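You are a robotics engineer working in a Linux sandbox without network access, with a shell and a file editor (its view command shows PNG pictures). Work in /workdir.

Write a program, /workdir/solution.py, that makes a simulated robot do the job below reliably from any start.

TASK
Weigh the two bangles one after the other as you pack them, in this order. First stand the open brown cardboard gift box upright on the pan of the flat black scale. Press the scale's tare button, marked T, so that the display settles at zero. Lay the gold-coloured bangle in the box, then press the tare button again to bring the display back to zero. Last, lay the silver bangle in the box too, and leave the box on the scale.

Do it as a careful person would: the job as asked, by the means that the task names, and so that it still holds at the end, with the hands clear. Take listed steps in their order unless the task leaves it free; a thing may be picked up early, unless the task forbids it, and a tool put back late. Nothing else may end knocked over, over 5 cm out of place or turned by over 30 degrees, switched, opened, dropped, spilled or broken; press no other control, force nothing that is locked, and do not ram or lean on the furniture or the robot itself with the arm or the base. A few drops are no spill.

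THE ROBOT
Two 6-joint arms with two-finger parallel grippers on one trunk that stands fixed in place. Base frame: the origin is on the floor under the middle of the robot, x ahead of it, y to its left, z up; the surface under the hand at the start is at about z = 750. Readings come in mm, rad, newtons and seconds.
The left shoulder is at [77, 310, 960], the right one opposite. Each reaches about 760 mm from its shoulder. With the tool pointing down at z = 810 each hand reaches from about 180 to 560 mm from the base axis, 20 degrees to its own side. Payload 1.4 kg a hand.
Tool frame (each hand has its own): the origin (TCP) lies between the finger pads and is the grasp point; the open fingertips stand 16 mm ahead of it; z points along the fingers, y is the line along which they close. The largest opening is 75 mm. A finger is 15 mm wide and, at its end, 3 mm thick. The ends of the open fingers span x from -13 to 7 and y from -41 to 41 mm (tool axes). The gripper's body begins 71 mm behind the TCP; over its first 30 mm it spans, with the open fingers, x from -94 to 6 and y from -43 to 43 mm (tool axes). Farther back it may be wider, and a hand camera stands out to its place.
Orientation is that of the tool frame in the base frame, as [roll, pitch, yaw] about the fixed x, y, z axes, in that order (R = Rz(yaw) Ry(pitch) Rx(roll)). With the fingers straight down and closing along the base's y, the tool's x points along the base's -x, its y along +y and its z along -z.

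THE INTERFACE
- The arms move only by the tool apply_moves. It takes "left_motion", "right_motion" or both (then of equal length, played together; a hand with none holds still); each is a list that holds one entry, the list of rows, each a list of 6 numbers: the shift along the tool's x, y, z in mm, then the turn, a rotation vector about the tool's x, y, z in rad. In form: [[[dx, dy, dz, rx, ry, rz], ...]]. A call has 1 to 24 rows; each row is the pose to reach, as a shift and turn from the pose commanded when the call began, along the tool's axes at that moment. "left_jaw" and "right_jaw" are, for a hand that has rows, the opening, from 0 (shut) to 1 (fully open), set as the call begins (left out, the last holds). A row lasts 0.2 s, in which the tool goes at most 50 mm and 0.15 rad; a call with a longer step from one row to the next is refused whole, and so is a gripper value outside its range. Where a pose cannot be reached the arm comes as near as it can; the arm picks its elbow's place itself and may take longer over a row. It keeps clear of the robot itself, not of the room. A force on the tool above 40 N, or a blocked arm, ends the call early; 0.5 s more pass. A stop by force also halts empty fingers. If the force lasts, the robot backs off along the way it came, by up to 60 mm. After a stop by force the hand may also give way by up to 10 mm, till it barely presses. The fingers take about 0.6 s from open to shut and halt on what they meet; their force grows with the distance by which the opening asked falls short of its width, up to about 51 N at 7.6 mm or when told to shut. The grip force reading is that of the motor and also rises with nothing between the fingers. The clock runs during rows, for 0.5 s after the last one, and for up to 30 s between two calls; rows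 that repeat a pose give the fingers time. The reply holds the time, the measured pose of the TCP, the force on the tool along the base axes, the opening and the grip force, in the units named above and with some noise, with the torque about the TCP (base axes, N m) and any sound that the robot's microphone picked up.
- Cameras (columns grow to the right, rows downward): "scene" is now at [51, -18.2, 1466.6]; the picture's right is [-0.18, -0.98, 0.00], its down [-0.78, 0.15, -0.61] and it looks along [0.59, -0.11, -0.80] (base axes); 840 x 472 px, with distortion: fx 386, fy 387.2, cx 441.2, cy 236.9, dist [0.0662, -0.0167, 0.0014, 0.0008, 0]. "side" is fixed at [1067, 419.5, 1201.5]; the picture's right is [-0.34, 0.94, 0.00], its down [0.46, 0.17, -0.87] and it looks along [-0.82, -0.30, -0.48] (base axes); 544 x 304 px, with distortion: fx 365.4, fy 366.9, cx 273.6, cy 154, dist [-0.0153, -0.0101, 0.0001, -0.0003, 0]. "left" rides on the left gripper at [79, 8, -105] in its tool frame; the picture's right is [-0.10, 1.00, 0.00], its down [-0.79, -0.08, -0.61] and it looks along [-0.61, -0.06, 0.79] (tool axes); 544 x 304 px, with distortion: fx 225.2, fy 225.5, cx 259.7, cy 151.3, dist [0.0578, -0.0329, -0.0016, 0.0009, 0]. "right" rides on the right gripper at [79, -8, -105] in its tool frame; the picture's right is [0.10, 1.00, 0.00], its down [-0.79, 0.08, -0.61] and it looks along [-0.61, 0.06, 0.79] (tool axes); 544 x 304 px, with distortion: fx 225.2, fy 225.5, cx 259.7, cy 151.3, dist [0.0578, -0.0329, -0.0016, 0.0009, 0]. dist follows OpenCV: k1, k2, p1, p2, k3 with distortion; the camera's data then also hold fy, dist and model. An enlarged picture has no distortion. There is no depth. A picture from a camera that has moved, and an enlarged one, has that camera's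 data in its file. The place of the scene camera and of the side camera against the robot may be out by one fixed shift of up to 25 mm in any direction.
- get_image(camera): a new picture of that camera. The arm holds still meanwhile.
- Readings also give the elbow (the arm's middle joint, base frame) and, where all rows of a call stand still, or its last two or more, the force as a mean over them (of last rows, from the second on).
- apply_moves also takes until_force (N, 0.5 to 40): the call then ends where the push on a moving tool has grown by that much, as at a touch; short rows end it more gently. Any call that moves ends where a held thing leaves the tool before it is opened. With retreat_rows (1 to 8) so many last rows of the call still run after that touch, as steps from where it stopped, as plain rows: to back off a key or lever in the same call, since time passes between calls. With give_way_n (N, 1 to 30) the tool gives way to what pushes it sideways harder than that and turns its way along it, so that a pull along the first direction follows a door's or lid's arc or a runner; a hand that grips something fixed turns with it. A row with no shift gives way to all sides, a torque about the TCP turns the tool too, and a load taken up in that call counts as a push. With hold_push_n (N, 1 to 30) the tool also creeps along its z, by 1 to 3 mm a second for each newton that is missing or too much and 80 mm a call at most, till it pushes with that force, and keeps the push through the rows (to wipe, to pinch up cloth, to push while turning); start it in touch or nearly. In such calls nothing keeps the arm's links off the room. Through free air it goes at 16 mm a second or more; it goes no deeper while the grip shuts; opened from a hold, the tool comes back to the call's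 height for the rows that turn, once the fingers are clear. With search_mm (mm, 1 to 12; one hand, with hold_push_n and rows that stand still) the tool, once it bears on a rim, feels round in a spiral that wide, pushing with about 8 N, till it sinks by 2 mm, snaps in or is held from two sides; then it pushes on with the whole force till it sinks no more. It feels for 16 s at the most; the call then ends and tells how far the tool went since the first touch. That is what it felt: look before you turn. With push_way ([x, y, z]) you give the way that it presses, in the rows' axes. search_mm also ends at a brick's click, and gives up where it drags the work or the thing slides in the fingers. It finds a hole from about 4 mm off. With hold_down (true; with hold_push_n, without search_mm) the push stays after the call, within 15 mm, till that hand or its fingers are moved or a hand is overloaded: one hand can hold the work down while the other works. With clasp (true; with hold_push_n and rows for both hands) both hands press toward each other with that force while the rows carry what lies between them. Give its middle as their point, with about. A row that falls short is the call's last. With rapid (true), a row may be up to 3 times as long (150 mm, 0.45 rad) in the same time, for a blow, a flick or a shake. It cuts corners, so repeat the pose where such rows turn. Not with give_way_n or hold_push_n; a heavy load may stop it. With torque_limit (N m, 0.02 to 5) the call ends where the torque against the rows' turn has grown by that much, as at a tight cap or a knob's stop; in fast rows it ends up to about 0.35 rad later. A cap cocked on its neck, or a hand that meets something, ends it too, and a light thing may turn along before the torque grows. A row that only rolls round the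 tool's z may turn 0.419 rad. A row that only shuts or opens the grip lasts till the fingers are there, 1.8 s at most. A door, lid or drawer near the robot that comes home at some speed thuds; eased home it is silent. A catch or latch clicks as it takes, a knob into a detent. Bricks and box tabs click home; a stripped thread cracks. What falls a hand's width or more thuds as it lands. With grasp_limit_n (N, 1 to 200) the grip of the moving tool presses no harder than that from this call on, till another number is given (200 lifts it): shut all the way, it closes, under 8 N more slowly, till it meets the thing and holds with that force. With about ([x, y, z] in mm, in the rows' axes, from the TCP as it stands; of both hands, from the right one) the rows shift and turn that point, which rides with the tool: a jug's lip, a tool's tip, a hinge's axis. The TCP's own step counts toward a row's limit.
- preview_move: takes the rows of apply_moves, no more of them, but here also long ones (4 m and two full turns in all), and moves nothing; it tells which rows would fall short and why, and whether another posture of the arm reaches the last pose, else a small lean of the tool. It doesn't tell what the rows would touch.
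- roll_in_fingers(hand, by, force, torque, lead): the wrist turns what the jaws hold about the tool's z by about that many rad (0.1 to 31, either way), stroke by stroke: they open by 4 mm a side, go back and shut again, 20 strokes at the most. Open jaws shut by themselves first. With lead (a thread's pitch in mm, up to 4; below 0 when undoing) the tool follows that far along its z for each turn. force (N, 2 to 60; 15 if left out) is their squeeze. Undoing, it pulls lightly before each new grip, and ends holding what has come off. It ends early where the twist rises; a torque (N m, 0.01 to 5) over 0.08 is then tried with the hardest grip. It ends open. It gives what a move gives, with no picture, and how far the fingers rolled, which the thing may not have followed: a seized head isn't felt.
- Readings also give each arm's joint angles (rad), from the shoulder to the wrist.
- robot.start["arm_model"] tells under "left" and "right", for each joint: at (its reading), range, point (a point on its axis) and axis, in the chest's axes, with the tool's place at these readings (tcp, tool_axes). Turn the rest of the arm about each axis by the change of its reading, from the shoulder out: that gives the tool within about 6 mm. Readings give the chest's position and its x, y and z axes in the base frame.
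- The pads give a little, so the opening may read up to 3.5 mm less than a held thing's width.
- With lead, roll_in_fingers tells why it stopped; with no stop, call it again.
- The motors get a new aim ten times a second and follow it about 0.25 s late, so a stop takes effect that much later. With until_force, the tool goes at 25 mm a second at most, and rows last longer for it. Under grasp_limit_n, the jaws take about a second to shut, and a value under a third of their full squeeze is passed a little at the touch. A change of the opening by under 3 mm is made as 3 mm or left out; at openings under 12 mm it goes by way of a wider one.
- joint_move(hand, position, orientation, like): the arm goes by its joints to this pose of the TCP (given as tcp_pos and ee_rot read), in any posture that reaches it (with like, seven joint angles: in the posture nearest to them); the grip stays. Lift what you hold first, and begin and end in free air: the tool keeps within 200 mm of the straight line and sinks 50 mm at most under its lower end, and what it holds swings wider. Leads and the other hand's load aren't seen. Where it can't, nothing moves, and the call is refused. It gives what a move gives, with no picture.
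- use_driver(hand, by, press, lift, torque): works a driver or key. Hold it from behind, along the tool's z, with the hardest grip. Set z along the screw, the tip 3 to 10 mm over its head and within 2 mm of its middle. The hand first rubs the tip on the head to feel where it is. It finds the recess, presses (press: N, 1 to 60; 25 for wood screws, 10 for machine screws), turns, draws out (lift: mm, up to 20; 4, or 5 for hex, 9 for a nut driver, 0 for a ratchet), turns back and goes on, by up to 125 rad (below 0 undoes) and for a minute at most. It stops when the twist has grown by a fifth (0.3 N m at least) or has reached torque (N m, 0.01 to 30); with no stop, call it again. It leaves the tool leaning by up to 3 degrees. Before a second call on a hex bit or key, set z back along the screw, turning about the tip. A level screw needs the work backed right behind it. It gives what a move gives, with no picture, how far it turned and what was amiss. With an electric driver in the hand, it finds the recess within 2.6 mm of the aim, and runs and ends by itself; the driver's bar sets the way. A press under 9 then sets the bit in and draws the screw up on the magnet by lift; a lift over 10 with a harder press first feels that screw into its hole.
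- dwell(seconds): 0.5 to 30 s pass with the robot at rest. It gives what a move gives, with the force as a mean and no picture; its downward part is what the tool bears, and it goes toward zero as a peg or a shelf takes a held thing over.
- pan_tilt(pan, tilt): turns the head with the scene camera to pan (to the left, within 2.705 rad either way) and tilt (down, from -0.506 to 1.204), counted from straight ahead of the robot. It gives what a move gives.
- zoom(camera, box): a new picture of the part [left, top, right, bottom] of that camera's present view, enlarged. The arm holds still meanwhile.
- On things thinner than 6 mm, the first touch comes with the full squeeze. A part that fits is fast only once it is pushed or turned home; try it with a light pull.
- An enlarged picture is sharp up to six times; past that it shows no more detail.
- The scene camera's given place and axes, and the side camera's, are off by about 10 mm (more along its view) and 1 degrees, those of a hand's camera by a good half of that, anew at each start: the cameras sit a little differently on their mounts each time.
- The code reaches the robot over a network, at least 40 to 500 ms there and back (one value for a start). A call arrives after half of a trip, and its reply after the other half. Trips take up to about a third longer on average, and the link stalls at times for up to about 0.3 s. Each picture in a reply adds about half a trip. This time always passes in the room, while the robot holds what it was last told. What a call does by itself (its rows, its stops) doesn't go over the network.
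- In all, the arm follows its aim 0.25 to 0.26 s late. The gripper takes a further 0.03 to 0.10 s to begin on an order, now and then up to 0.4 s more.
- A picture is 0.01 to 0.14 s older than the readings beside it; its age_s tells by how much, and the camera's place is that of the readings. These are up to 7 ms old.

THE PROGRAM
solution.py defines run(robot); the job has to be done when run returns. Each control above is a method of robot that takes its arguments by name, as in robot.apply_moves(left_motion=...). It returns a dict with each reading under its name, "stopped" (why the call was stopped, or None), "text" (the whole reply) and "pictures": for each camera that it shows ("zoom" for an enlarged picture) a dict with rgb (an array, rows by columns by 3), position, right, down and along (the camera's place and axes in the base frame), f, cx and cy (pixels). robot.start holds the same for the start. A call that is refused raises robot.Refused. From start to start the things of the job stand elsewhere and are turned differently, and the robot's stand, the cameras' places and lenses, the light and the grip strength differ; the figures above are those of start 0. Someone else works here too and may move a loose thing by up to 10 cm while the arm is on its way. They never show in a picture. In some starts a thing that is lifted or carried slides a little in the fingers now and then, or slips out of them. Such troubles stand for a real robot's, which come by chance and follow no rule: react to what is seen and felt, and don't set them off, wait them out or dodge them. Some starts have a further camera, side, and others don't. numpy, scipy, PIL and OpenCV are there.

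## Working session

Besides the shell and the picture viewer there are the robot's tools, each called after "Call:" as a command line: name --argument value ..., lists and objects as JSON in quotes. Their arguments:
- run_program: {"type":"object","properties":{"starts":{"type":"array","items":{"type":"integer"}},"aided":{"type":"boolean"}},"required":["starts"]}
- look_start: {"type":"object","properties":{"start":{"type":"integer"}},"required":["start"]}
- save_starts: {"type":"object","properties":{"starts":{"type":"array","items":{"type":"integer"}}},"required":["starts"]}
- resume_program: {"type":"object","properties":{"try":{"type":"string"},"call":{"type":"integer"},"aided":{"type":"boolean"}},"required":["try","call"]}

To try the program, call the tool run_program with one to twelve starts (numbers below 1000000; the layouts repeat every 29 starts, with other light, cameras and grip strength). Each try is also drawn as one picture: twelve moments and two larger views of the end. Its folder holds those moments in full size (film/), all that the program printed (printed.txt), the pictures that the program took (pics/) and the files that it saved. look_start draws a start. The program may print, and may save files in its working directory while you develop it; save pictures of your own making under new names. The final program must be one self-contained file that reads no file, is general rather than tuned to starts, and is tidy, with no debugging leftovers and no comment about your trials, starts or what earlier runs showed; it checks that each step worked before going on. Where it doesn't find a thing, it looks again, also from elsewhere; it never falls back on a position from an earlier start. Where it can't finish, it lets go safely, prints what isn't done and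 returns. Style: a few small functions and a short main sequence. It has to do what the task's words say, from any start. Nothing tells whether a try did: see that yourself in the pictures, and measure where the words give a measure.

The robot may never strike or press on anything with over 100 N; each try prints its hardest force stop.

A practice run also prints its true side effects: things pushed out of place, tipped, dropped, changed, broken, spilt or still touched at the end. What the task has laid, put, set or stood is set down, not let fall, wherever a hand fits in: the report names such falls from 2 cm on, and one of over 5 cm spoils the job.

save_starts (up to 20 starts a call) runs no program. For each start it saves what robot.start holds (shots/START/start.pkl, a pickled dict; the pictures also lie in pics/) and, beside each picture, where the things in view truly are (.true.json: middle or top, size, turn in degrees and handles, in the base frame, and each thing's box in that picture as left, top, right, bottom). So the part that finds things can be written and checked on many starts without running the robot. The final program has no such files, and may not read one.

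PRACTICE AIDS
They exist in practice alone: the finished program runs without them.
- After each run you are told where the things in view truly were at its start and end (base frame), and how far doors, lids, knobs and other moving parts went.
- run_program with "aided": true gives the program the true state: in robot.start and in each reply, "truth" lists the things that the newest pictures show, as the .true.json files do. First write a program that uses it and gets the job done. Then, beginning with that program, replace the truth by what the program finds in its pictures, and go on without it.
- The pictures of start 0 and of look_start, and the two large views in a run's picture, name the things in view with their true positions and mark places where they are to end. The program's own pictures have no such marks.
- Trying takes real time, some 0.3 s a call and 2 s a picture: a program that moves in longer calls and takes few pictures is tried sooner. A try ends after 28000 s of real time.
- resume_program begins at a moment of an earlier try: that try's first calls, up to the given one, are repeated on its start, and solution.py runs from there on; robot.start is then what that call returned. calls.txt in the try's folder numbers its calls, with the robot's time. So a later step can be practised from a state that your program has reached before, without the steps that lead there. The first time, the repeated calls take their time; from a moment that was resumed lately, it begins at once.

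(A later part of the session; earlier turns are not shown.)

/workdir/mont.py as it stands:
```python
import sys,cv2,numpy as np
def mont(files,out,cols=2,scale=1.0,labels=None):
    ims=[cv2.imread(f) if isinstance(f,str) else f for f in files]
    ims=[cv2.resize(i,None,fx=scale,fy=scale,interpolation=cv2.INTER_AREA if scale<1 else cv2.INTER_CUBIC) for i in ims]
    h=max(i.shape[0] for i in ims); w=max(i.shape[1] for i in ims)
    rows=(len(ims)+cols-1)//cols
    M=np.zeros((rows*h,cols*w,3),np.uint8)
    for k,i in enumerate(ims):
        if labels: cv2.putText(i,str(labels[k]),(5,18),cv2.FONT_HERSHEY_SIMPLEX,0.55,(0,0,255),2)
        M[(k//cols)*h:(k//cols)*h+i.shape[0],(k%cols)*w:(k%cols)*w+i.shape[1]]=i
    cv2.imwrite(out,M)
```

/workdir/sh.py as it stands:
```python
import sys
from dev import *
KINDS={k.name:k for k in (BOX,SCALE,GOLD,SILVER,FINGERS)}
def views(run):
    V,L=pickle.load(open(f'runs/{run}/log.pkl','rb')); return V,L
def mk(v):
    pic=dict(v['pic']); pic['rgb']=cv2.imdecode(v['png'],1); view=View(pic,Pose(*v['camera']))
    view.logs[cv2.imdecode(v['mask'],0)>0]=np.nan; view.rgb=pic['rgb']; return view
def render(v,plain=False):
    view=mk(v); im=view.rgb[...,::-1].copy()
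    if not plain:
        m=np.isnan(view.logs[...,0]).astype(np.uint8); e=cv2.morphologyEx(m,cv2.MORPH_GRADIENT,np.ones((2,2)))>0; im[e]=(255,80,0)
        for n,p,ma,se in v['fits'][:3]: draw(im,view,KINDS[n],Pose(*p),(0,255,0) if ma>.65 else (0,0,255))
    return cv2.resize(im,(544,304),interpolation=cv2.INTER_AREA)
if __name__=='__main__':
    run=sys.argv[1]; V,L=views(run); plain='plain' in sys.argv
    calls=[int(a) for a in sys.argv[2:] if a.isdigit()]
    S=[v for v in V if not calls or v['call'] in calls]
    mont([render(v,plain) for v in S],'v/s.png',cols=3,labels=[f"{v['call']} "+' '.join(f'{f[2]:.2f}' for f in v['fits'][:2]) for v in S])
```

```bash
cd /workdir && ls && cat build.sh && cat src/30_arm.py && cat src/50_job.py
```

```text
__pycache__
base.py
boxset.pkl
boxset.py
build.sh
chk.py
dat.py
dbg_keep.py
debug.py
dev.py
e1.py
e2.py
e3.py
e4.py
e5.py
e6.py
e7.py
e8.py
e9.py
ed.py
final_v1.py
fits.pkl
hm.py
ims.pkl
inject.py
kin.py
mkscale.py
mkset.py
mont.py
o0.txt
o1.txt
o_after.txt
o_before.txt
pics
runs
scaleset.pkl
sh.py
sh2.py
shots
solution.py
src
src_v1
src_v2
src_v3
start0
t1.py
t10.py
t11.py
t12.py
t13.py
t14.py
t2.py
t20.py
t21.py
t22.py
t23.py
t24.py
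t25.py
t26.py
t27.py
t28.py
t29.py
t3.py
t30.py
t31.py
t32.py
t4.py
t5.py
t6.py
t7.py
t8.py
t9.py
tab.py
v
zs.py
#!/bin/sh
cd /workdir; if [ "$1" = final ]; then cat src/[0-9]*.py > solution.py; else cat src/[0-9]*.py debug.py > solution.py; fi; python3 -m py_compile solution.py && wc -l solution.py
# ---------------------------------------------------------------- arms and cameras

JOINTS = [0, 1, 3, 4, 5, 6]
HAND_HULL = np.array([[x, y, z] for x in (-94, 6) for y in (-46, 46) for z in (-71, -110)]
                     + [[x, y, z] for x in (62, 100) for y in (-25, 25) for z in (-88, -128)], float)
SHELF_FRONT, SHELF_TOP = 165.0, 915.0


def pointing(facing, pitch=0.0, roll=0.0):
    """Fingers down with the camera looking along `facing`; pitch leans them that way, roll toward the tool's y."""
    return rot(facing * Z) @ rot(roll * X) @ rot(-pitch * Y) @ DOWN


def enlarged(robot, name, picture, camera, points):
    """An enlarged picture of the part of a camera's view that holds these points."""
    q = camera.inverse()(points)
    at = picture["f"] * q[:, :2] / np.maximum(q[:, 2:], 20) + [picture["cx"], picture["cy"]]
    frame = np.array(picture["rgb"].shape[1::-1], float)
    low, high = np.clip(at.min(axis=0), 0, frame), np.clip(at.max(axis=0), 0, frame)
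    size = frame * np.clip(np.max((high - low) / frame), 1 / 6, 1)
    corner = np.clip((low + high - size) / 2, 0, frame - size)
    return robot.zoom(camera=name, box=[int(v) for v in np.r_[corner, corner + size]])["pictures"]["zoom"]


def backed(tool, distance):
    return tool @ upright(-distance * Z)


def between(start, goal, stride, turning):
    """Poses on the straight way to the goal, at most `stride` mm and `turning` rad apart."""
    turn = rotvec(goal.R @ start.R.T)
    n = int(max(np.linalg.norm(goal.p - start.p) / stride, np.linalg.norm(turn) / turning)) + 1
    return [Pose(start.p + (goal.p - start.p) * k / n, rot(turn * k / n) @ start.R) for k in range(1, n + 1)]


def apart(a, b):
    """How far two poses are from each other, in mm; a degree counts as one."""
    return max(np.linalg.norm(a.p - b.p), np.degrees(np.linalg.norm(rotvec(a.R.T @ b.R))))


class Hand:
    """One arm with its gripper and camera.

    `lean` is the turn from the orientation that is read to the true one, as last seen against something level.
    `misses` lists the ways in which it has failed at the present step, so that others get their turn.
    """

    def __init__(self, robot, side):
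        self.robot, self.side = robot, side
        model, chest = robot.start["arm_model"][side], np.array(robot.start["chest position"])
        self.zero, self.limits = np.array(model["at"])[JOINTS], np.array(model["range"])[JOINTS]
        self.points, self.axes = np.array(model["point"])[JOINTS] + chest, unit(np.array(model["axis"])[JOINTS])
        self.home = Pose(model["tcp"] + chest, Rotation.from_matrix(np.transpose(model["tool_axes"])).as_matrix())
        self.base, self.lean = flat(self.points[0]), np.eye(3)
        self.note(robot.start)
        self.command = self.read
        self.picture = robot.start["pictures"][side]
        self.mount = self.pose.inverse() @ camera_pose(self.picture)
        self.calibrated, self.misses = False, []

    def note(self, reply):
        self.read = Pose(np.array(reply[self.side + "_tcp_pos"]),
                         Rotation.from_euler("xyz", reply[self.side + "_ee_rot"]).as_matrix())
        self.joints = np.array(reply[self.side + "_joint angles"])[JOINTS]
        self.opening, self.stopped = reply[self.side + "_width"], reply["stopped"]
        self.reach = np.linalg.norm(flat(self.read.p - self.base))
        self.clicked = "click" in str(reply.get("heard"))

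    @property
    def pose(self):
        return Pose(self.read.p, self.lean @ self.read.R)

    def forward(self, q):
        """Tool places, orientations and Jacobians for rows of joint angles."""
        R, t, axes, points = np.tile(np.eye(3), (len(q), 1, 1)), np.zeros((len(q), 3)), [], []
        for axis, point, angle in zip(self.axes, self.points, (q - self.zero).T):
            axes.append(R @ axis)
            points.append(R @ point + t)
            R = R @ Rotation.from_rotvec(np.outer(angle, axis)).as_matrix()
            t = points[-1] - R @ point
        p, axes = R @ self.home.p + t, np.stack(axes, axis=1)
        swing = np.cross(axes, p[:, None] - np.stack(points, axis=1))
        return p, R @ self.home.R, np.concatenate([swing, 200 * axes], axis=2)

    def solve(self, poses):
        """Joint angles that come nearest to these poses, and by how many mm they miss."""
        p, R = np.array([pose.p for pose in poses]), self.lean.T @ np.array([pose.R for pose in poses])
        bearing = np.arctan2(*(p - self.base).T[1::-1])
        twist = (bearing - np.arctan2(R[:, 1, 1], R[:, 0, 1]) + 1.5 * np.pi) % (2 * np.pi) - np.pi
        q = np.tile([0, 0.7, 1.3, 0.9, np.pi / 2, 0], (len(p), 1))
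        q[:, 0], q[:, 5] = bearing * self.axes[0, 2], twist * self.axes[0, 2]
        for _ in range(25):
            q = np.clip(q, self.limits[:, 0] + 0.03, self.limits[:, 1] - 0.03)
            q[:, 2] = np.maximum(q[:, 2], 0.45)
            at, turned, slopes = self.forward(q)
            miss = np.c_[p - at, 200 * rotvec(R @ turned.transpose(0, 2, 1))]
            damped = slopes @ slopes.transpose(0, 2, 1) + 30 * np.eye(6)
            change = np.linalg.solve(damped, slopes @ miss[..., None])[..., 0]
            solved, q = q, q + change / np.maximum(1, np.abs(change).max(axis=1, keepdims=True) / 0.4)
        return solved, np.linalg.norm(miss, axis=1)

    def strain(self, poses):
        """A cost for each pose: 0 if easy, more near the arm's limits, infinite if out of reach or in the way."""
        q, miss = self.solve(poses)
        room = np.minimum(q - self.limits[:, 0], self.limits[:, 1] - q)[:, [0, 1, 3, 4, 5]].min(axis=1)
        hull = np.array([pose(HAND_HULL) for pose in poses])
        shelf = np.maximum(hull[..., 0] - SHELF_FRONT, hull[..., 2] - SHELF_TOP).min(axis=1)
        table = hull[..., 2].min(axis=1) - TABLE_Z - SCALE_HEIGHT
        cost = (np.interp(q[:, 2], [0.45, 0.7, 0.85], [40, 6, 0]) + 60 * np.maximum(0, 0.25 - room)
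                + 0.5 * np.maximum(0, 40 - shelf) + np.maximum(0, 20 - table))
        return np.where((miss < 1) & (room > 0.1) & (shelf > 0) & (table > -12), cost, np.inf)

    def within_reach(self, poses):
        """The poses, drawn in toward the shoulder where they lie a little too far out, and their joint angles."""
        for _ in range(15):
            q, miss = self.solve(poses)
            if miss.max() < 1:
                return poses, q
            poses = [pose.moved(4 * far * unit(flat(self.base - pose.p))) for pose, far in zip(poses, miss >= 1)]
        raise Trouble(f"the {self.side} arm can't reach that far")

    def commands(self, poses, q):
        """What to command for the tool to come to these poses: each joint is led by the play that friction gives it."""
        slopes, band = self.forward(q)[2], np.radians([0.2, self.reach / 540, 0.48, 0.3, 0.3, 0.25])
        gap = np.r_[self.command.p - self.read.p, 200 * rotvec(self.command.R @ self.read.R.T)]
        lead, commands = np.clip(np.linalg.lstsq(slopes[0].T, gap, rcond=None)[0], -band, band), []
        for pose, change, slope in zip(poses, np.diff(q, axis=0), slopes[1:]):
            lead = np.clip(lead + 10 * change, -band, band)
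            shift, turn = np.split(lead @ slope, 2)
            commands.append(Pose(pose.p + shift, rot(turn / 200) @ self.lean.T @ pose.R))
        return commands

    def play(self, poses, opening=None, free=False, **options):
        """Runs through the poses, a row each. What a `free` move misses its end by is allowed for from then on."""
        (_, *poses), q = self.within_reach([self.pose] + poses)
        commands, last = [], self.command
        for command in self.commands(poses, q):
            commands += between(last, command, 45, 0.14)
            last = command
        if opening is not None:
            options[self.side + "_jaw"] = opening / FULL_OPENING
        while commands:
            part, commands = commands[:24], commands[24:]
            rows = [np.r_[step.p, rotvec(step.R)].tolist() for step in (self.command.inverse() @ pose for pose in part)]
            self.note(self.robot.apply_moves(**{self.side + "_motion": [rows]}, **options))
            self.command = self.read if self.stopped else part[-1]
            if self.stopped:
                raise Trouble(f"the {self.side} arm was stopped: {self.stopped}")
        if free:
            astray = apart(self.pose, poses[-1]) > 12
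            self.command = self.read if astray else self.command.moved(0.4 * (self.pose.p - poses[-1].p))

    def go(self, goal, stride=20.0):
        """A straight move with `stride` mm to a row."""
        self.play(between(self.pose, goal, stride, 0.08))

    def touch_down(self, goal, push=3.0):
        """Lowers the tool through the goal, from 8 mm above it step by step, till it presses with about `push` N
        or something clicks. Returns how far above the goal that was."""
        give = 2.5 + push * (self.reach / 370) ** 2
        for height in np.arange(8, -give - 25, -5):
            before = self.pose
            self.go(goal.moved(height * Z), stride=8)
            held_up = self.pose.p[2] - goal.p[2] - height
            if self.clicked or (held_up > give and before.p[2] - self.pose.p[2] < 2.5):
                break
        return self.pose.p[2] - goal.p[2]

    def grip(self, opening, rows=3, **options):
        self.play([self.pose] * rows, opening, **options)

    def release(self, opening):
        """Opens the fingers and draws them straight back."""
        self.grip(max(opening, self.opening), rows=5)
        self.go(backed(self.pose, 45), stride=8)
        self.go(backed(self.pose, 35))

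    def route(self, goal):
        """Poses along the way that the joints take to the goal, with the height changing evenly."""
        share = np.linspace(0, 1, 200)
        p, R, _ = self.forward(self.joints + np.outer(share, self.within_reach([goal])[1][0] - self.joints))
        p += np.outer(1 - share, self.read.p - p[0])
        p[:, 2] = np.linspace(p[0, 2], p[-1, 2], len(p))
        return [Pose(place, self.lean @ turned) for place, turned in zip(p, R)]

    def follow(self, route, stride=35.0, **options):
        """Plays a finely drawn route in rows of about `stride` mm, easing in and out."""
        length = np.cumsum([0] + [max(np.linalg.norm(b.p - a.p), 380 * np.linalg.norm(rotvec(a.R.T @ b.R)))
                                  for a, b in zip(route, route[1:])])
        n = int(1.2 * length[-1] / stride) + 1
        share = np.arange(1, n + 1) / n
        marks = (share - 0.2 * np.sin(2 * np.pi * share) / (2 * np.pi)) * length[-1]
        self.play([route[k] for k in np.minimum(np.searchsorted(length, marks), len(route) - 1)], free=True, **options)

    def travel(self, goal, **options):
        """Takes the empty hand to a pose, well above the things on the way."""
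        route = self.route(goal)
        places = np.array([pose.p for pose in route])
        away = np.minimum(*(np.linalg.norm(flat(places - end), axis=1) for end in places[[0, -1]]))
        lift = np.clip(TABLE_Z + 130 - places[:, 2], 0, 0.7 * away)
        self.follow([pose.moved(up * Z) for pose, up in zip(route, lift)], **options)

    def rise(self, height):
        if height - self.pose.p[2] > 3:
            self.go(self.pose.moved((height - self.pose.p[2]) * Z), stride=12)

    def park(self):
        """Folds the arm away to its own side, out of the head camera's view."""
        bearing = 1.7 * np.sign(self.base[1])
        goal = Pose(self.base + rot(bearing * Z) @ X * 380 + (TABLE_Z + 250) * Z, pointing(bearing, 0.2))
        if np.linalg.norm(goal.p - self.pose.p) > 30:
            self.rise(TABLE_Z + 100)
            self.travel(goal, opening=FULL_OPENING)

    def calibrate(self):
        """Finds where the camera really sits on the hand, from a picture of the open fingertips."""
        if self.calibrated:
            return
        rows = finger_outline(None)
        around = np.vstack([rows[:, :3] + 14 * way for way in (X, -X, Y, -Y)])
        view = View(enlarged(self.robot, self.side, self.picture, self.mount, around), self.mount)
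        fit = max((refine(view, FINGERS, upright(depth * self.mount.R[:, 2]), (10, 10, 8, 5, 5, 3, 3, 2, 1.5, 1, 1),
                          (4, 4, 6, 0.01, 0.01, 0.01)) for depth in (0, -12, 12)), key=merit)
        if fit.match > 0.8:
            self.mount, self.calibrated = fit.pose.inverse() @ self.mount, True

    def view(self, points):
        camera = self.pose @ self.mount
        view = View(enlarged(self.robot, self.side, self.picture, camera, points), camera)
        for solid in finger_solids(self.opening):
            view.blank(self.pose(solid))
        return view

    def level(self, pose):
        """Takes a thing that was just seen to be level, and corrects `lean` by it."""
        turn = levelling(pose.R[:, 2])
        if np.linalg.norm(rotvec(turn @ self.lean)) > 0.14:
            return pose
        self.lean = turn @ self.lean
        return pose.turned(turn, self.pose.p)

    def see(self, kind, expected, radius=50, hidden=()):
        """The pose of a thing within `radius` of where it is expected, or None."""
        view = self.view(disc(expected.p + kind.level * Z, kind.size + radius))
        for solid in hidden:
            view.blank(solid)
        fit = find(view, kind, expected, radius)
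        return self.level(fit.pose) if believable(fit) else None


class Head:
    """The scene camera, levelled and set to the table's height whenever it sees the scale well."""

    def __init__(self, robot):
        self.robot, self.picture = robot, robot.start["pictures"]["scene"]
        self.lean, self.shift, self.aim = np.eye(3), np.zeros(3), None

    def turn(self, pan, tilt):
        if self.aim != (pan, tilt):
            self.robot.pan_tilt(pan=float(pan), tilt=float(tilt))
            self.aim = (pan, tilt)
        height, width = self.picture["rgb"].shape[:2]
        picture = self.robot.zoom(camera="scene", box=[0, 0, width, height])["pictures"]["zoom"]
        self.read = camera_pose(picture)
        return View(picture, self.camera)

    @property
    def camera(self):
        return Pose(self.read.p + self.shift, self.read.R @ self.lean)

    def view(self, points):
        return View(enlarged(self.robot, "scene", self.picture, self.camera, points), self.camera)

    def level(self, scale):
        turn = levelling(scale.R[:, 2])
        scale = scale.turned(turn, self.camera.p)
        shift = (TABLE_Z + SCALE_HEIGHT - scale.p[2]) * Z
        self.lean, self.shift = self.read.R.T @ turn @ self.camera.R, self.shift + shift
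        return scale.moved(shift)

    def see(self, kind, expected, radius):
        """The pose of a thing within `radius` of where it is expected, or None."""
        view = self.view(disc(expected.p + kind.level * Z, kind.size + radius))
        fit = find(view, kind, expected, radius, rise=11 if self.shift.any() else 41)
        if kind is SCALE and fit.match > 0.85:
            return self.level(fit.pose)
        return fit.pose if believable(fit) else None

    def search(self, kind, heights):
        """Looks over the table for a thing, turning the head to other sides if need be."""
        for aim in ((0.2, 0.95), (0.8, 1.05), (-0.5, 1.05)):
            view = self.turn(*aim)
            leads = [(merit(refine(view, kind, start)), start) for z in heights
                     for start in candidates(view, kind, np.array([480.0, 150.0, z]), 620, kind.turns, 8)]
            for promise, start in sorted(leads, key=lambda lead: -lead[0])[:6]:
                pose = self.see(kind, start, 40 if kind is SCALE else 25) if promise > 0.25 else None
                if pose is not None:
                    return pose
        raise Trouble(f"the {kind.name} is nowhere to be seen")


# ---------------------------------------------------------------- handling

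HOVER = 80.0


def look(hand, kind, expected):
    """Finds a thing with the hand's camera, drawing back for a wider view if need be."""
    for radius in (50, 110, 110):
        pose = hand.see(kind, expected, radius)
        if pose is not None:
            return pose
        hand.go(backed(hand.pose, 40))
    raise Trouble(f"the {hand.side} hand can't see the {kind.name}")


def line_up(hand, kind, place, aims, clearance, opening):
    """Follows a thing by the hand's camera till the hand is `clearance` short of the best of its aims."""
    distance = HOVER
    hand.travel(backed(choose(hand, aims(place)).tool, distance), opening=opening)
    for turn in range(9):
        before, near = hand.pose, distance == clearance
        place = look(hand, kind, place)
        aim = choose(hand, aims(place), firmness=turn)
        off = apart(backed(aim.tool, distance), hand.pose)
        if near and off < 4 + turn:
            return aim
        if near and apart(before, hand.pose) > 20:
            clearance = min(clearance + 15, HOVER)
        elif near and off > 30:
            hand.go(backed(hand.pose, HOVER - clearance))
        distance = HOVER if off > 30 and turn < 4 else clearance
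        hand.follow(hand.route(backed(aim.tool, distance)), stride=20)
    raise Trouble(f"the {hand.side} hand can't line up with the {kind.name}")


def take(hand, kind, place, picks):
    """Pinches a thing by its wall."""
    aim = line_up(hand, kind, place, picks, 35 if kind is BOX else 20, PINCH_OPENING)
    if kind is BOX:
        hand.go(aim.tool, stride=8)
    else:
        hand.touch_down(aim.tool)
    if apart(hand.pose, aim.tool) > 14:
        hand.release(PINCH_OPENING)
        raise Trouble(f"the fingers don't get down to the {kind.name}")
    hand.grip(0, rows=6, grasp_limit_n=20)


def grasp_seen(hand, kind, grasp):
    """The tool's pose in the frame of the thing that it holds, which may have slid or swung in the fingers."""
    expected = hand.pose @ grasp.inverse()
    view = hand.view(disc(expected(kind.level * Z), kind.size + 15))
    slack = [15 if kind is BOX else 2] * 3 + [0.2] * 3
    swings = [0 * Z] + [way * 0.2 * axis for axis in hand.pose.R.T[:2] for way in (1, -1)]
    fit = max((refine(view, kind, expected.turned(rot(swing), hand.pose.p), slack=slack, pivot=grasp(TIP))
               for swing in swings), key=merit)
    if merit(fit) > (0.45 if kind is BOX else 0.6) and np.linalg.norm(fit.pose(grasp(TIP)) - hand.pose(TIP)) < 20:
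        return fit.pose.inverse() @ hand.pose
    if kind is BOX or hand.opening < 2:
        raise Trouble(f"the {kind.name} isn't in the {hand.side} hand")
    return grasp


def underside(kind, thing):
    return thing(disc(0 * Z, 0.8 * kind.size))[:, 2].min()


def carry(hand, kind, grasp, goal):
    """Takes a held thing to the goal low over the table, at the goal's height for the last stretch."""
    route = hand.route(goal)
    things = [pose @ grasp.inverse() for pose in route]
    lowest = np.array([underside(kind, thing) for thing in things])
    left = np.array([np.linalg.norm(flat(thing.p - things[-1].p)) for thing in things])
    if left[0] > 20:
        wanted = np.interp(left, [120, max(left[0], 140)], [lowest[-1], lowest[0]])
        route = [pose.moved(up * Z) for pose, up in zip(route, wanted - lowest)]
        hand.rise(route[0].p[2])
    hand.follow(route, stride=20)


def put(hand, kind, grasp, base_kind, base, settings):
    """Carries a held thing over the scale or the box, lines it up by sight, and lowers it till it rests."""
    held = grasp_seen(hand, kind, grasp)
    for turn in range(9):
        aim = choose(hand, settings(base, held if kind is BOX else grasp), firmness=max(0, turn - 1))
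        lift = base.p[2] + base_kind.level + 13 - underside(kind, aim.tool @ held.inverse())
        hover = aim.tool.moved(lift * Z + (kind is not BOX) * flat(base.p - aim.thing.p))
        if turn and apart(hover.moved((hand.pose.p[2] - hover.p[2]) * Z), hand.pose) < 3 + turn / 2:
            if hand.touch_down(aim.tool) < 14:
                return base
            hand.rise(hover.p[2])
        carry(hand, kind, held, hover)
        held = grasp_seen(hand, kind, held)
        seen = hand.see(base_kind, base, hidden=held_solids(kind, hand.pose @ held.inverse()))
        if seen is None and base_kind is BOX:
            raise Trouble("the box is no longer seen where it was")
        base = seen or base
    raise Trouble(f"the {kind.name} can't be set down")


def transfer(hands, kind, place, picks, base_kind, base, settings):
    """Moves a thing onto the scale or into the box; if that fails, it is set back where it was taken from."""
    hand, hold = plan_transfer(hands, kind, lambda hold: picks(place, hold), lambda grasp: settings(base, grasp))
    grasp = pinch(kind, hold)
    hand.misses.append(hold)
    hand.travel(backed(choose(hand, settings(base, grasp)).tool, HOVER), opening=FULL_OPENING)
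    hand.calibrate()
    base, lean = hand.see(base_kind, base) or base, hand.lean
    take(hand, kind, place, lambda place: picks(place, hold))
    origin, hand.lean = Pose(hand.read.p, lean @ hand.read.R), lean
    try:
        hand.rise(origin.p[2] + 28)
        base = put(hand, kind, grasp, base_kind, base, settings)
    except Trouble:
        if hand.opening > 0.2:
            carry(hand, kind, grasp, origin.moved(max(hand.pose.p[2] - origin.p[2], 15) * Z))
            hand.touch_down(origin)
        raise
    finally:
        hand.release(PINCH_OPENING if kind is BOX else 13)
    hand.misses.pop()
    return hand, base


def lies_in(eye, kind, box):
    """Whether the head or a hand sees a bangle inside the box, clear of its rim; gold is faint on cardboard."""
    fit = find(eye.view(disc(box.p, 85)), kind, upright(box(BOX_WALL * Z)), 20)
    inside = box.inverse() @ fit.pose
    return merit(fit) > 0.42 and np.abs(inside.p[:2]).max() < 18 and inside.tilt() < 0.35


# ---------------------------------------------------------------- the job

class Job:
    """The steps of the job. Each looks afresh with the arms parked, and raises Trouble unless it is seen to be done."""

    def __init__(self, robot):
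        self.robot, self.head = robot, Head(robot)
        self.hands, self.places = [Hand(robot, "left"), Hand(robot, "right")], {}

    def find(self, kind):
        """Looks for a thing where it was last seen, then where a bangle may have fallen, then all over the table."""
        last = self.places.get(kind.name)
        place = last and (self.head.see(kind, last, 30) or self.fallen(kind, last))
        if place is None:
            heights = SCALE_HEIGHT + np.array([0, -20, 20]) if kind is SCALE else np.array([0, SCALE_HEIGHT])
            place = self.head.search(kind, TABLE_Z + heights)
        self.places[kind.name] = place
        return place

    def fallen(self, kind, last):
        """The pose of a bangle that slipped on its way from `last` and leans on the scale or the box, or None."""
        if not kind.tube:
            return None
        scale = self.places[SCALE.name]
        out = unit(flat(last.p - scale(PAN)))
        ring = self.head.see(kind, Pose(scale(PAN) + 50 * out + 5 * Z, rot(0.55 * np.cross(Z, out))), 110)
        return ring if ring and gap([flat(ring.p)], SCALE, scale) < RING_RADIUS else None

    def park(self):
        for hand in self.hands:
            hand.park()

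    def survey(self):
        for hand in self.hands:
            hand.calibrate()
        for kind in (SCALE, BOX, GOLD, SILVER):
            self.find(kind)

    def stand_box(self):
        """Stands the box on the pan unless it is there already, and returns its pose."""
        for _ in range(3):
            scale, box = self.find(SCALE), self.find(BOX)
            if np.linalg.norm(flat(box.p - scale(PAN))) < 20 and box.tilt() < 0.15:
                return box
            reached = [scale(PAN), self.places[GOLD.name].p, self.places[SILVER.name].p]
            packer = min(self.hands, key=lambda hand: np.linalg.norm(flat(reached - hand.base), axis=1).max())
            transfer(self.hands, BOX, box, box_picks,
                     SCALE, scale, lambda scale, grasp: box_settings(scale, grasp, packer))
            self.places[BOX.name] = upright(scale(PAN))
            self.park()
        raise Trouble("the box doesn't stay on the pan")

    def pack(self, kind):
        box = self.stand_box()
        if lies_in(self.head, kind, box):
            return
        others = [(other, self.places[other.name]) for other in (SCALE, BOX, GOLD, SILVER) if other is not kind]
        hand, near_box = transfer(self.hands, kind, self.find(kind), lambda ring, hold: ring_picks(ring, hold, others),
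                                  BOX, box, ring_settings)
        self.places[kind.name] = box.moved(BOX_WALL * Z)
        if not lies_in(hand, kind, hand.see(BOX, near_box, 30) or near_box):
            raise Trouble(f"the {kind.name} isn't seen to lie in the box")

    def tare(self):
        self.stand_box()
        scale = self.places[SCALE.name]
        hand = min(self.hands, key=lambda hand: cheapest(hand, presses(scale)).cost
                   + np.linalg.norm(scale(BUTTON) - hand.base) / 100 + 3 * len(hand.misses))
        hand.misses.append("press")
        aim = line_up(hand, SCALE, scale, presses, 20, 0)
        hand.touch_down(aim.tool, push=28)
        clicked = hand.clicked
        hand.rise(aim.tool.p[2] + 50)
        self.robot.dwell(seconds=1.5)
        close_by = shows_zero(hand.view(disc(aim.thing(DISPLAY), 45)), hand.see(SCALE, aim.thing) or aim.thing)
        self.park()
        scale = self.find(SCALE)
        readings = [close_by, shows_zero(self.head.view(disc(scale(DISPLAY), 45)), scale)]
        if not (True in readings or (clicked and False not in readings)):
            raise Trouble("the display isn't at zero")

    def persist(self, step, tries=6):
        """Tries a step till it checks out."""
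        for hand in self.hands:
            hand.misses.clear()
        for _ in range(tries):
            try:
                self.park()
                step()
                return True
            except (Trouble, self.robot.Refused) as trouble:
                print(f"Setback: {trouble}")
        return False


def run(robot):
    job = Job(robot)
    steps = [("find the scale, the box and the bangles", job.survey),
             ("stand the box on the scale", job.stand_box),
             ("tare the box", job.tare),
             ("lay the gold bangle in the box", lambda: job.pack(GOLD)),
             ("tare the gold bangle", job.tare),
             ("lay the silver bangle in the box", lambda: job.pack(SILVER)),
             ("leave the box on the scale", job.stand_box)]
    for k, (_, step) in enumerate(steps):
        if not job.persist(step):
            job.persist(job.park, tries=2)
            print("Not done:", "; ".join(words for words, _ in steps[k:]))
            return
    print("Done: both bangles are weighed and lie in the box on the scale.")
```

```bash
cd /workdir && cat src/10_geom.py src/40_plan.py; cat ed.py; cat debug.py
```

```text
"""Weigh two bangles into a gift box on a kitchen scale, taring after the box and after the first bangle.

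Things are found by fitting their outlines to pictures: roughly with the head camera, then closely
with the camera of the hand that works, relative to that hand's own fingertips.
"""
from collections import namedtuple

import cv2
import numpy as np
from scipy.ndimage import gaussian_filter1d, maximum_filter
from scipy.spatial.transform import Rotation

X, Y, Z = np.eye(3)
DOWN = np.diag([-1.0, 1.0, -1.0])

# Sizes in mm. Each thing's own frame lies in the middle of its underside, the scale's on its top.
TABLE_Z, SCALE_HEIGHT = 750.0, 18.0
BOX_HALF, BOX_HEIGHT, BOX_WALL = 45.0, 28.0, 1.5
RING_RADIUS, RING_TUBE = 33.1, 2.5
PAN = np.array([0.0, 18.0, 0.0])
DISPLAY = np.array([0.0, -85.0, 0.2])
BUTTON = np.array([55.0, -85.0, 3.0])
TIP = np.array([1.0, 0.0, 16.0])
FULL_OPENING = 75.0


class Trouble(Exception):
    """A step of the job could not be done."""


def rot(vector):
    return cv2.Rodrigues(np.asarray(vector, float))[0]


def rotvec(matrix):
    return Rotation.from_matrix(matrix).as_rotvec()


def unit(v):
    return v / np.maximum(np.linalg.norm(v, axis=-1, keepdims=True), 1e-9)


def flat(v):
    return v * [1, 1, 0]


def heading(v):
    return np.arctan2(v[1], v[0])


def levelling(up):
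    """The least turn that brings the direction `up` to the vertical."""
    return rot(unit(np.cross(up, Z)) * np.arccos(np.clip(up[2], -1, 1)))


class Pose(namedtuple("Pose", "p R")):
    """A place and an orientation. `a @ b` chains poses, `a(points)` maps points out of a's frame."""

    def __call__(self, points):
        return np.asarray(points, float) @ self.R.T + self.p

    def __matmul__(self, other):
        return Pose(self(other.p), self.R @ other.R)

    def inverse(self):
        return Pose(-self.R.T @ self.p, self.R.T)

    def moved(self, shift):
        return Pose(self.p + shift, self.R)

    def turned(self, turn, about):
        return Pose(about + turn @ (self.p - about), turn @ self.R)

    def tilt(self):
        return np.arccos(np.clip(abs(self.R[2, 2]), 0, 1))


def upright(place, yaw=0.0):
    return Pose(np.asarray(place, float), rot(yaw * Z))


def disc(centre, radius):
    """Eight points on a level circle."""
    return np.array([centre + rot(k * np.pi / 4 * Z) @ X * radius for k in range(8)])


# ---------------------------------------------------------------- grasps and where to set things down

# side: the thing's middle lies toward the tool's +y (1) or -y (-1); pitch: the fingers' lean along the wall they pinch.
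Hold = namedtuple("Hold", "side pitch")
BOX_HOLDS = [Hold(side, np.radians(pitch)) for side in (1, -1) for pitch in range(0, 40, 5)]
RING_HOLDS = [Hold(1, 0), Hold(-1, 0)]
PINCH_OPENING = 24.0

# A pose for the tool with its cost, and the pose of the thing that it takes or sets down there.
Option = namedtuple("Option", "cost tool thing")


def pinch(kind, hold, facing=0.0, roll=0.0):
    """The tool's pose in a thing's frame when the fingers straddle its wall; a roll leans them toward its middle."""
    R = pointing(0, hold.pitch, hold.side * roll)
    if kind is BOX:
        low = (PINCH_OPENING / 2 + 3) * np.sin(roll) + 6 * np.sin(hold.pitch)
        tip = np.array([0, -hold.side * (BOX_HALF - BOX_WALL / 2 - 8 * np.tan(roll)), low + max(3, 8 - 12 * roll)])
    else:
        tip = np.array([0, -hold.side * RING_RADIUS, 0])
    return upright(0 * Z, facing) @ Pose(tip - R @ TIP, R)


def tipped(thing, grasp, degrees):
    """The tool's pose that brings what it holds to `thing`, but with the far side still raised by so many degrees."""
    tool = thing @ grasp
    return tool.turned(rot(np.cross(unit(flat(thing.p - tool(TIP))), Z) * np.radians(degrees)), tool(TIP))


def cheapest(hand, options, turning=0.0):
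    """The best option with the arm's strain added, and `turning` for each degree that the hand would have to turn."""
    turns = rotvec(np.array([option.tool.R for option in options]) @ hand.pose.R.T)
    costs = (hand.strain([option.tool for option in options]) + [option.cost for option in options]
             + turning * np.degrees(np.linalg.norm(turns, axis=1)))
    return options[np.argmin(costs)]._replace(cost=costs.min())


def choose(hand, options, firmness=0):
    """The best option from where the hand is; the firmer, the more it keeps to the hand's present turn."""
    option = cheapest(hand, options, turning=0.1 + firmness)
    if option.cost == np.inf:
        raise Trouble(f"it is out of the {hand.side} arm's reach")
    return option


def box_picks(box, hold):
    """Ways to pinch one of the box's four walls; they favour upright fingers."""
    return [Option(0.3 * roll + 3 * (roll > 0), box @ pinch(BOX, hold, wall * np.pi / 2, np.radians(roll)), box)
            for wall in range(4) for roll in range(0, 55, 5)]


def box_settings(scale, grasp, packer):
    """Ways to stand the box on the pan; they favour a corner toward the arm that is to pack it."""
    toward = flat(packer.base - scale(PAN))
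    stretch = np.clip((np.linalg.norm(toward) - 480) / 60, 0, 1)
    options = []
    for yaw in np.radians(np.arange(0, 360, 7.5)):
        box = upright(scale(PAN) + 6 * stretch * unit(toward), yaw)
        skew = np.degrees(abs((yaw - heading(toward)) % (np.pi / 2) - np.pi / 4))
        options += [Option(0.3 * stretch * skew + 0.8 * degrees, tipped(box, grasp, degrees), box)
                    for degrees in (0, 5, 10, 15)]
    return options


def gap(points, kind, pose):
    """How far the nearest of these points is from a thing, or well above it."""
    at = pose.inverse()(points)
    beside = (np.abs(at[:, :2]) - kind.half).max(axis=1)
    return np.maximum(beside, 3 * (at[:, 2] - kind.level)).min()


def ring_picks(ring, hold, others):
    """Ways round a bangle; they favour its lowest part, and room from the `others`, each a kind and a pose."""
    options = []
    for facing in np.radians(np.arange(0, 360, 10)):
        tool = upright(ring.p) @ pinch(GOLD, hold, facing)
        spoke = tool(TIP) - ring.p
        sloping = RING_RADIUS * unit(spoke - (spoke @ ring.R[:, 2]) / ring.R[2, 2] * Z)
        tool = tool.moved(sloping - spoke)
        finger = tool([[x, -hold.side * 18, z] for x, z in ((7, 16), (-5, 16), (-18, 0), (-45, -25))])
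        room = min([gap(finger, kind, pose) for kind, pose in others] + [40])
        raised = sloping[2] + RING_RADIUS * np.sin(ring.tilt())
        options.append(Option(0.5 * (40 - max(room, 0)) + 2 * max(0, raised - 5), tool, ring))
    return options


def ring_settings(box, grasp):
    """Ways to lay a bangle in the box; it lies a little off the middle, to leave room for the outer finger."""
    options = []
    for yaw in np.radians(np.arange(0, 360, 10)):
        for degrees in range(0, 21, 4):
            ring = upright(BOX_WALL * Z, yaw)
            finger = tipped(ring, grasp, degrees)([[x, y, -10] for x in (7, -28) for y in (-10, 10)])
            both = np.vstack([finger, disc(ring.p, RING_RADIUS + RING_TUBE)])[:, :2]
            shift = np.clip(-(both.min(axis=0) + both.max(axis=0)) / 2, -4, 4)
            ring = box @ ring.moved(np.r_[shift, 0])
            cost = 1.5 * (np.ptp(both, axis=0).max() - 78) + 0.4 * degrees
            options.append(Option(cost, tipped(ring, grasp, degrees), ring))
    return options


def presses(scale):
    """Ways to set the shut fingertips on the tare button."""
    leans = [(0, 0)] + [lean for degrees in (10, 20) for lean in ((degrees, 0), (0, degrees), (0, -degrees))]
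    return [Option(pitch + abs(roll), Pose(scale(BUTTON) - R @ TIP, R), scale)
            for facing in range(0, 360, 15) for pitch, roll in leans
            for R in [pointing(*np.radians([facing, pitch, roll]))]]


def plan_transfer(hands, kind, picks, settings):
    """The hand and hold for which both the pick and the setting down are easiest."""
    plans = [(cheapest(hand, picks(hold)).cost + cheapest(hand, settings(pinch(kind, hold))).cost + 8 * hold.pitch
              + 6 * len(hand.misses) + 5 * hand.misses.count(hold), hand, hold)
             for hand in hands for hold in (BOX_HOLDS if kind is BOX else RING_HOLDS)]
    cost, hand, hold = min(plans, key=lambda plan: plan[0])
    if cost == np.inf:
        raise Trouble(f"the {kind.name} is out of reach")
    return hand, hold


def sub(p,a,b):
    s=open(p).read(); assert s.count(a)==1,(p,a,s.count(a)); open(p,'w').write(s.replace(a,b))
def span(p,a,b,new):
    s=open(p).read(); i=s.index(a); j=s.index(b,i) if b else len(s); open(p,'w').write(s[:i]+new+s[j:])
G,V,A,P,J=['/workdir/src/'+n for n in ('10_geom.py','20_vision.py','30_arm.py','40_plan.py','50_job.py')]


# ================= development logging (not part of the final program)
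import pickle, time, traceback
np.set_printoptions(precision=1, suppress=True, linewidth=200)
_LOG, _N, _CALL = [], [0], [0]
_TEXT, _print = [], print
def print(*a):
    t = " ".join(str(x) for x in a); _TEXT.append(t)
    if not t.startswith(("[", "   [", "--")): _print(t)
_View_init = View.__init__
_VIEWS = []
def _init(self, picture, camera=None):
    _View_init(self, picture, camera); self.rgb = picture["rgb"]; self.pic = picture; self.fits = []; self.args = []; self.call = _CALL[0]
    _VIEWS.append(self)
View.__init__ = _init
_depth = [0]
def _wrapfit(fn):
    def inner(view, kind, *a, **k):
        _depth[0] += 1; t = time.process_time()
        try: fit = fn(view, kind, *a, **k)
        finally: _depth[0] -= 1
        if _depth[0] == 0:
            view.fits.append((kind.name, tuple(fit.pose), fit.match, fit.seen)); view.args.append((fn.__name__, tuple(a[0]), a[1:]))
            if fn.__name__ == 'find' or (len(view.fits) < 2 and fit.match > .25):
                print(f"   [{view.call}] {fn.__name__} {kind.name} m{fit.match:.2f} s{fit.seen:.2f} p{fit.pose.p} d{fit.pose.p - a[0].p} yaw{np.degrees(heading(fit.pose.R[:, 0])):.0f} tilt{np.degrees(fit.pose.tilt()):.1f} cpu{time.process_time() - t:.1f}")
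        return fit
    return inner
refine, find = _wrapfit(refine), _wrapfit(find)
_play = Hand.play
def _logplay(self, poses, opening=None, **o):
    try: _play(self, poses, opening, **o)
    finally:
        g = poses[-1]
        print(f"[{_CALL[0]}] {self.side[0]} n{len(poses)} to{g.p} err{self.pose.p - g.p} ang{np.degrees(rotvec(self.pose.R @ g.R.T))} w{self.opening} {'CLICK' if self.clicked else ''} { {k: v for k, v in o.items() if k != 'free'} or ''} {self.stopped or ''}")
Hand.play = _logplay
def _named(name):
    fn = globals()[name]
    def inner(*a, **k):
        print("--", name, *[x.name for x in a if isinstance(x, Kind)][:1], *[x for x in a if isinstance(x, Hold)])
        return fn(*a, **k)
    globals()[name] = inner
for _n in ("take", "put", "transfer"):
    if _n in globals(): _named(_n)
_sz, _ri = shows_zero, lies_in
def shows_zero(view, scale):
    z = _sz(view, scale); print(f"   [{view.call}] zero {z}")
    if not z: print("ZERO?", z, view.call)
    return z
def lies_in(eye, kind, box):
    z = _ri(eye, kind, box); n, p, m, s = _VIEWS[-1].fits[-1]; i = box.inverse() @ Pose(*p)
    print("inside" if m > .3 else "   [] inside", type(eye).__name__, n, z, f"m{m:.2f}", i.p, "tilt", round(np.degrees(i.tilt()), 1), "call", _CALL[0])
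    return z
_sb = Job.stand_box
def _stand(self):
    b = _sb(self); print("   [] on pan", self.places["scale"].inverse()(b.p) - PAN); return b
Job.stand_box = _stand
_gs = grasp_seen
def grasp_seen(hand, kind, grasp):
    g = _gs(hand, kind, grasp); d = grasp.inverse() @ g; a = np.degrees(rotvec(d.R))
    print(f"   [{_CALL[0]}] held shift", (g.inverse() .p - grasp.inverse().p), "turn", a); return g
class _Robot:
    def __init__(s, r): s._r = r; s.start = r.start; s.Refused = r.Refused
    def __getattr__(s, n):
        def call(**k):
            r = getattr(s._r, n)(**k); _CALL[0] += 1
            _LOG.append((_CALL[0], n, {a: b for a, b in r.items() if a != "pictures"}))
            if r.get("heard") and r.get("heard") != "click": print("   SOUND", r.get("heard"), "call", _CALL[0])
            if r.get("stopped"): print("   STOP", r.get("stopped"), "call", _CALL[0])
            return r
        return call
_run = run
def run(robot):
    try: _run(_Robot(robot))
    except Exception as e: print('CRASH', repr(e), [f.lineno for f in traceback.extract_tb(e.__traceback__)])
    finally:
        out = []
        open("debug.txt", "w").write("\n".join(_TEXT))
        for v in _VIEWS:
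            pic = {k: x for k, x in v.pic.items() if k != "rgb"}
            out.append(dict(call=v.call, png=cv2.imencode(".png", v.rgb)[1], pic=pic, camera=tuple(v.camera), fits=v.fits, args=v.args, mask=cv2.imencode(".png", np.isnan(v.logs[..., 0]).astype(np.uint8))[1]))
        pickle.dump((out, _LOG), open("log.pkl", "wb"))
```

```bash
cd /workdir && cat zs.py chk.py; sed -n 120,165p runs/017_start226/calls.txt | cut -c1-220; cat runs/017_start226/printed.txt
```

```text
import glob,json,cv2,sys
from mont import mont
run='runs/'+sys.argv[1]; a,b=int(sys.argv[2]),int(sys.argv[3])
calls=[l.split()[3] for l in open(run+'/calls.txt') if l.split() and l.split()[0].isdigit()]
pics=sorted(glob.glob(run+'/pics/*_zoom.png')); z=[i+1 for i,c in enumerate(calls) if c=='zoom']
S=[(i,p) for i,p in zip(z,pics) if a<=i<=b]
mont([cv2.resize(cv2.imread(p),(544,304)) for i,p in S],'v/s.png',cols=3,labels=[i for i,p in S])
import sys,glob,json,cv2,numpy as np
from mont import mont
ims=[];lab=[]
for run in sorted(glob.glob(f'runs/{sys.argv[1]}_start*')):
    calls=[l.split()[3] for l in open(run+'/calls.txt') if l.split() and l.split()[0].isdigit()]
    pics=sorted(glob.glob(run+'/pics/*_zoom.png')); z=[i for i,c in enumerate(calls) if c=='zoom']
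    assert len(z)==len(pics),(run,len(z),len(pics))
    head=[(i,p) for i,p in zip(z,pics) if json.load(open(p[:-3]+'json'))['position'][2]>1300]
    picks=[[p for i,p in head if i>d][0] for d,c in enumerate(calls) if c=='dwell']
    if len(picks)!=2: print(run,'presses',len(picks))
    for p,t in zip([picks[0],picks[-1],head[-2][1]],('tare 1','tare 2','end')):
        im=cv2.imread(p); h,w=im.shape[:2]; im=im[int(.06*h):int(.94*h),int(w/2-.5*h):int(w/2+.5*h)]
        ims.append(cv2.resize(im,(270,238),interpolation=cv2.INTER_AREA)); lab.append(run.split('start')[1]+' '+t)
mont(ims,'v/s.png',cols=6,labels=lab)
120 208.7 s zoom
121 212.6 s apply_moves
122 212.8 s zoom
123 215.1 s apply_moves
124 215.3 s zoom
125 216.6 s apply_moves
126 217.6 s apply_moves
127 218.5 s apply_moves
128 219.5 s apply_moves
129 221.6 s apply_moves
130 223.0 s apply_moves
131 223.2 s zoom
132 227.8 s apply_moves
133 228.0 s zoom
134 228.5 s zoom
135 230.5 s apply_moves
136 231.7 s apply_moves
137 232.7 s apply_moves
138 233.8 s apply_moves
139 235.0 s apply_moves
140 236.7 s apply_moves
141 238.7 s apply_moves
142 239.8 s apply_moves
143 240.1 s zoom
144 242.3 s zoom
145 249.7 s apply_moves
146 253.1 s apply_moves
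147 253.3 s zoom
148 253.7 s zoom
149 255.9 s zoom
150 257.7 s zoom
151 260.0 s zoom
152 262.3 s zoom
153 264.5 s zoom
154 268.4 s zoom
155 268.9 s zoom
156 272.7 s zoom
157 273.1 s zoom
158 276.9 s zoom
159 277.3 s zoom
160 281.3 s zoom
161 281.7 s zoom
Setback: the silver bangle isn't seen to lie in the box
Setback: the box is out of reach
Setback: the box is out of reach
Setback: the box is out of reach
Setback: the box is out of reach
Setback: the box is out of reach
Not done: lay the silver bangle in the box; leave the box on the scale
```

```bash
cd /workdir && sed -n 72,92p runs/017_start229/calls.txt | cut -c1-260; cat runs/017_start229/printed.txt; cat t32.py
```

```text
72 120.1 s zoom
73 125.0 s apply_moves
74 125.0 s zoom
75 126.7 s apply_moves
76 126.8 s zoom
77 128.9 s apply_moves
78 129.0 s zoom
79 130.9 s apply_moves
80 131.7 s apply_moves
81 132.5 s apply_moves
82 133.3 s apply_moves
83 135.6 s apply_moves
84 137.8 s apply_moves
85 143.2 s apply_moves
86 147.7 s apply_moves
87 147.8 s zoom
88 148.0 s zoom
89 148.2 s zoom
90 149.3 s zoom
91 155.4 s apply_moves
92 158.0 s apply_moves
Setback: the right arm was stopped: stopped in row 6 (right hand): the force on the tool passed its limit at 40 N (the readings are from after the stop); the commanded pose is now the measured one
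Done: both bangles are weighed and lie in the box on the scale.
from sh import *
import os,re
rows=[]
for run in sorted(os.listdir('runs')):
    if run[:3] not in ('012','013','015','018'): continue
    L=dict((c,r) for c,n,r in pickle.load(open(f'runs/{run}/log.pkl','rb'))[1])
    T=open(f'runs/{run}/debug.txt').read().split('\n'); kind=None
    for i,l in enumerate(T):
        if l.startswith('-- take'): kind=l.split()[2]
        if 'grasp_limit_n' in l and kind!='box':
            c=int(re.match(r'\[(\d+)\]',l)[1]); s='left' if l.split()[1]=='l' else 'right'
            p=np.array(L[c][s+'_tcp_pos']); reach=np.hypot(p[0]-77,p[1]-(310 if s=='left' else -310))
            err=float(re.search(r'err\[([^\]]*)\]',T[i-1])[1].split()[2])
            rows.append((round(reach),run[4:],kind,err,L[c-2][s+'_force'],L[c-1][s+'_force'],L[c][s+'_force'],L[c][s+'_width']))
for r in sorted(rows)[:22]+sorted(rows)[22::8]: print(*r)
```

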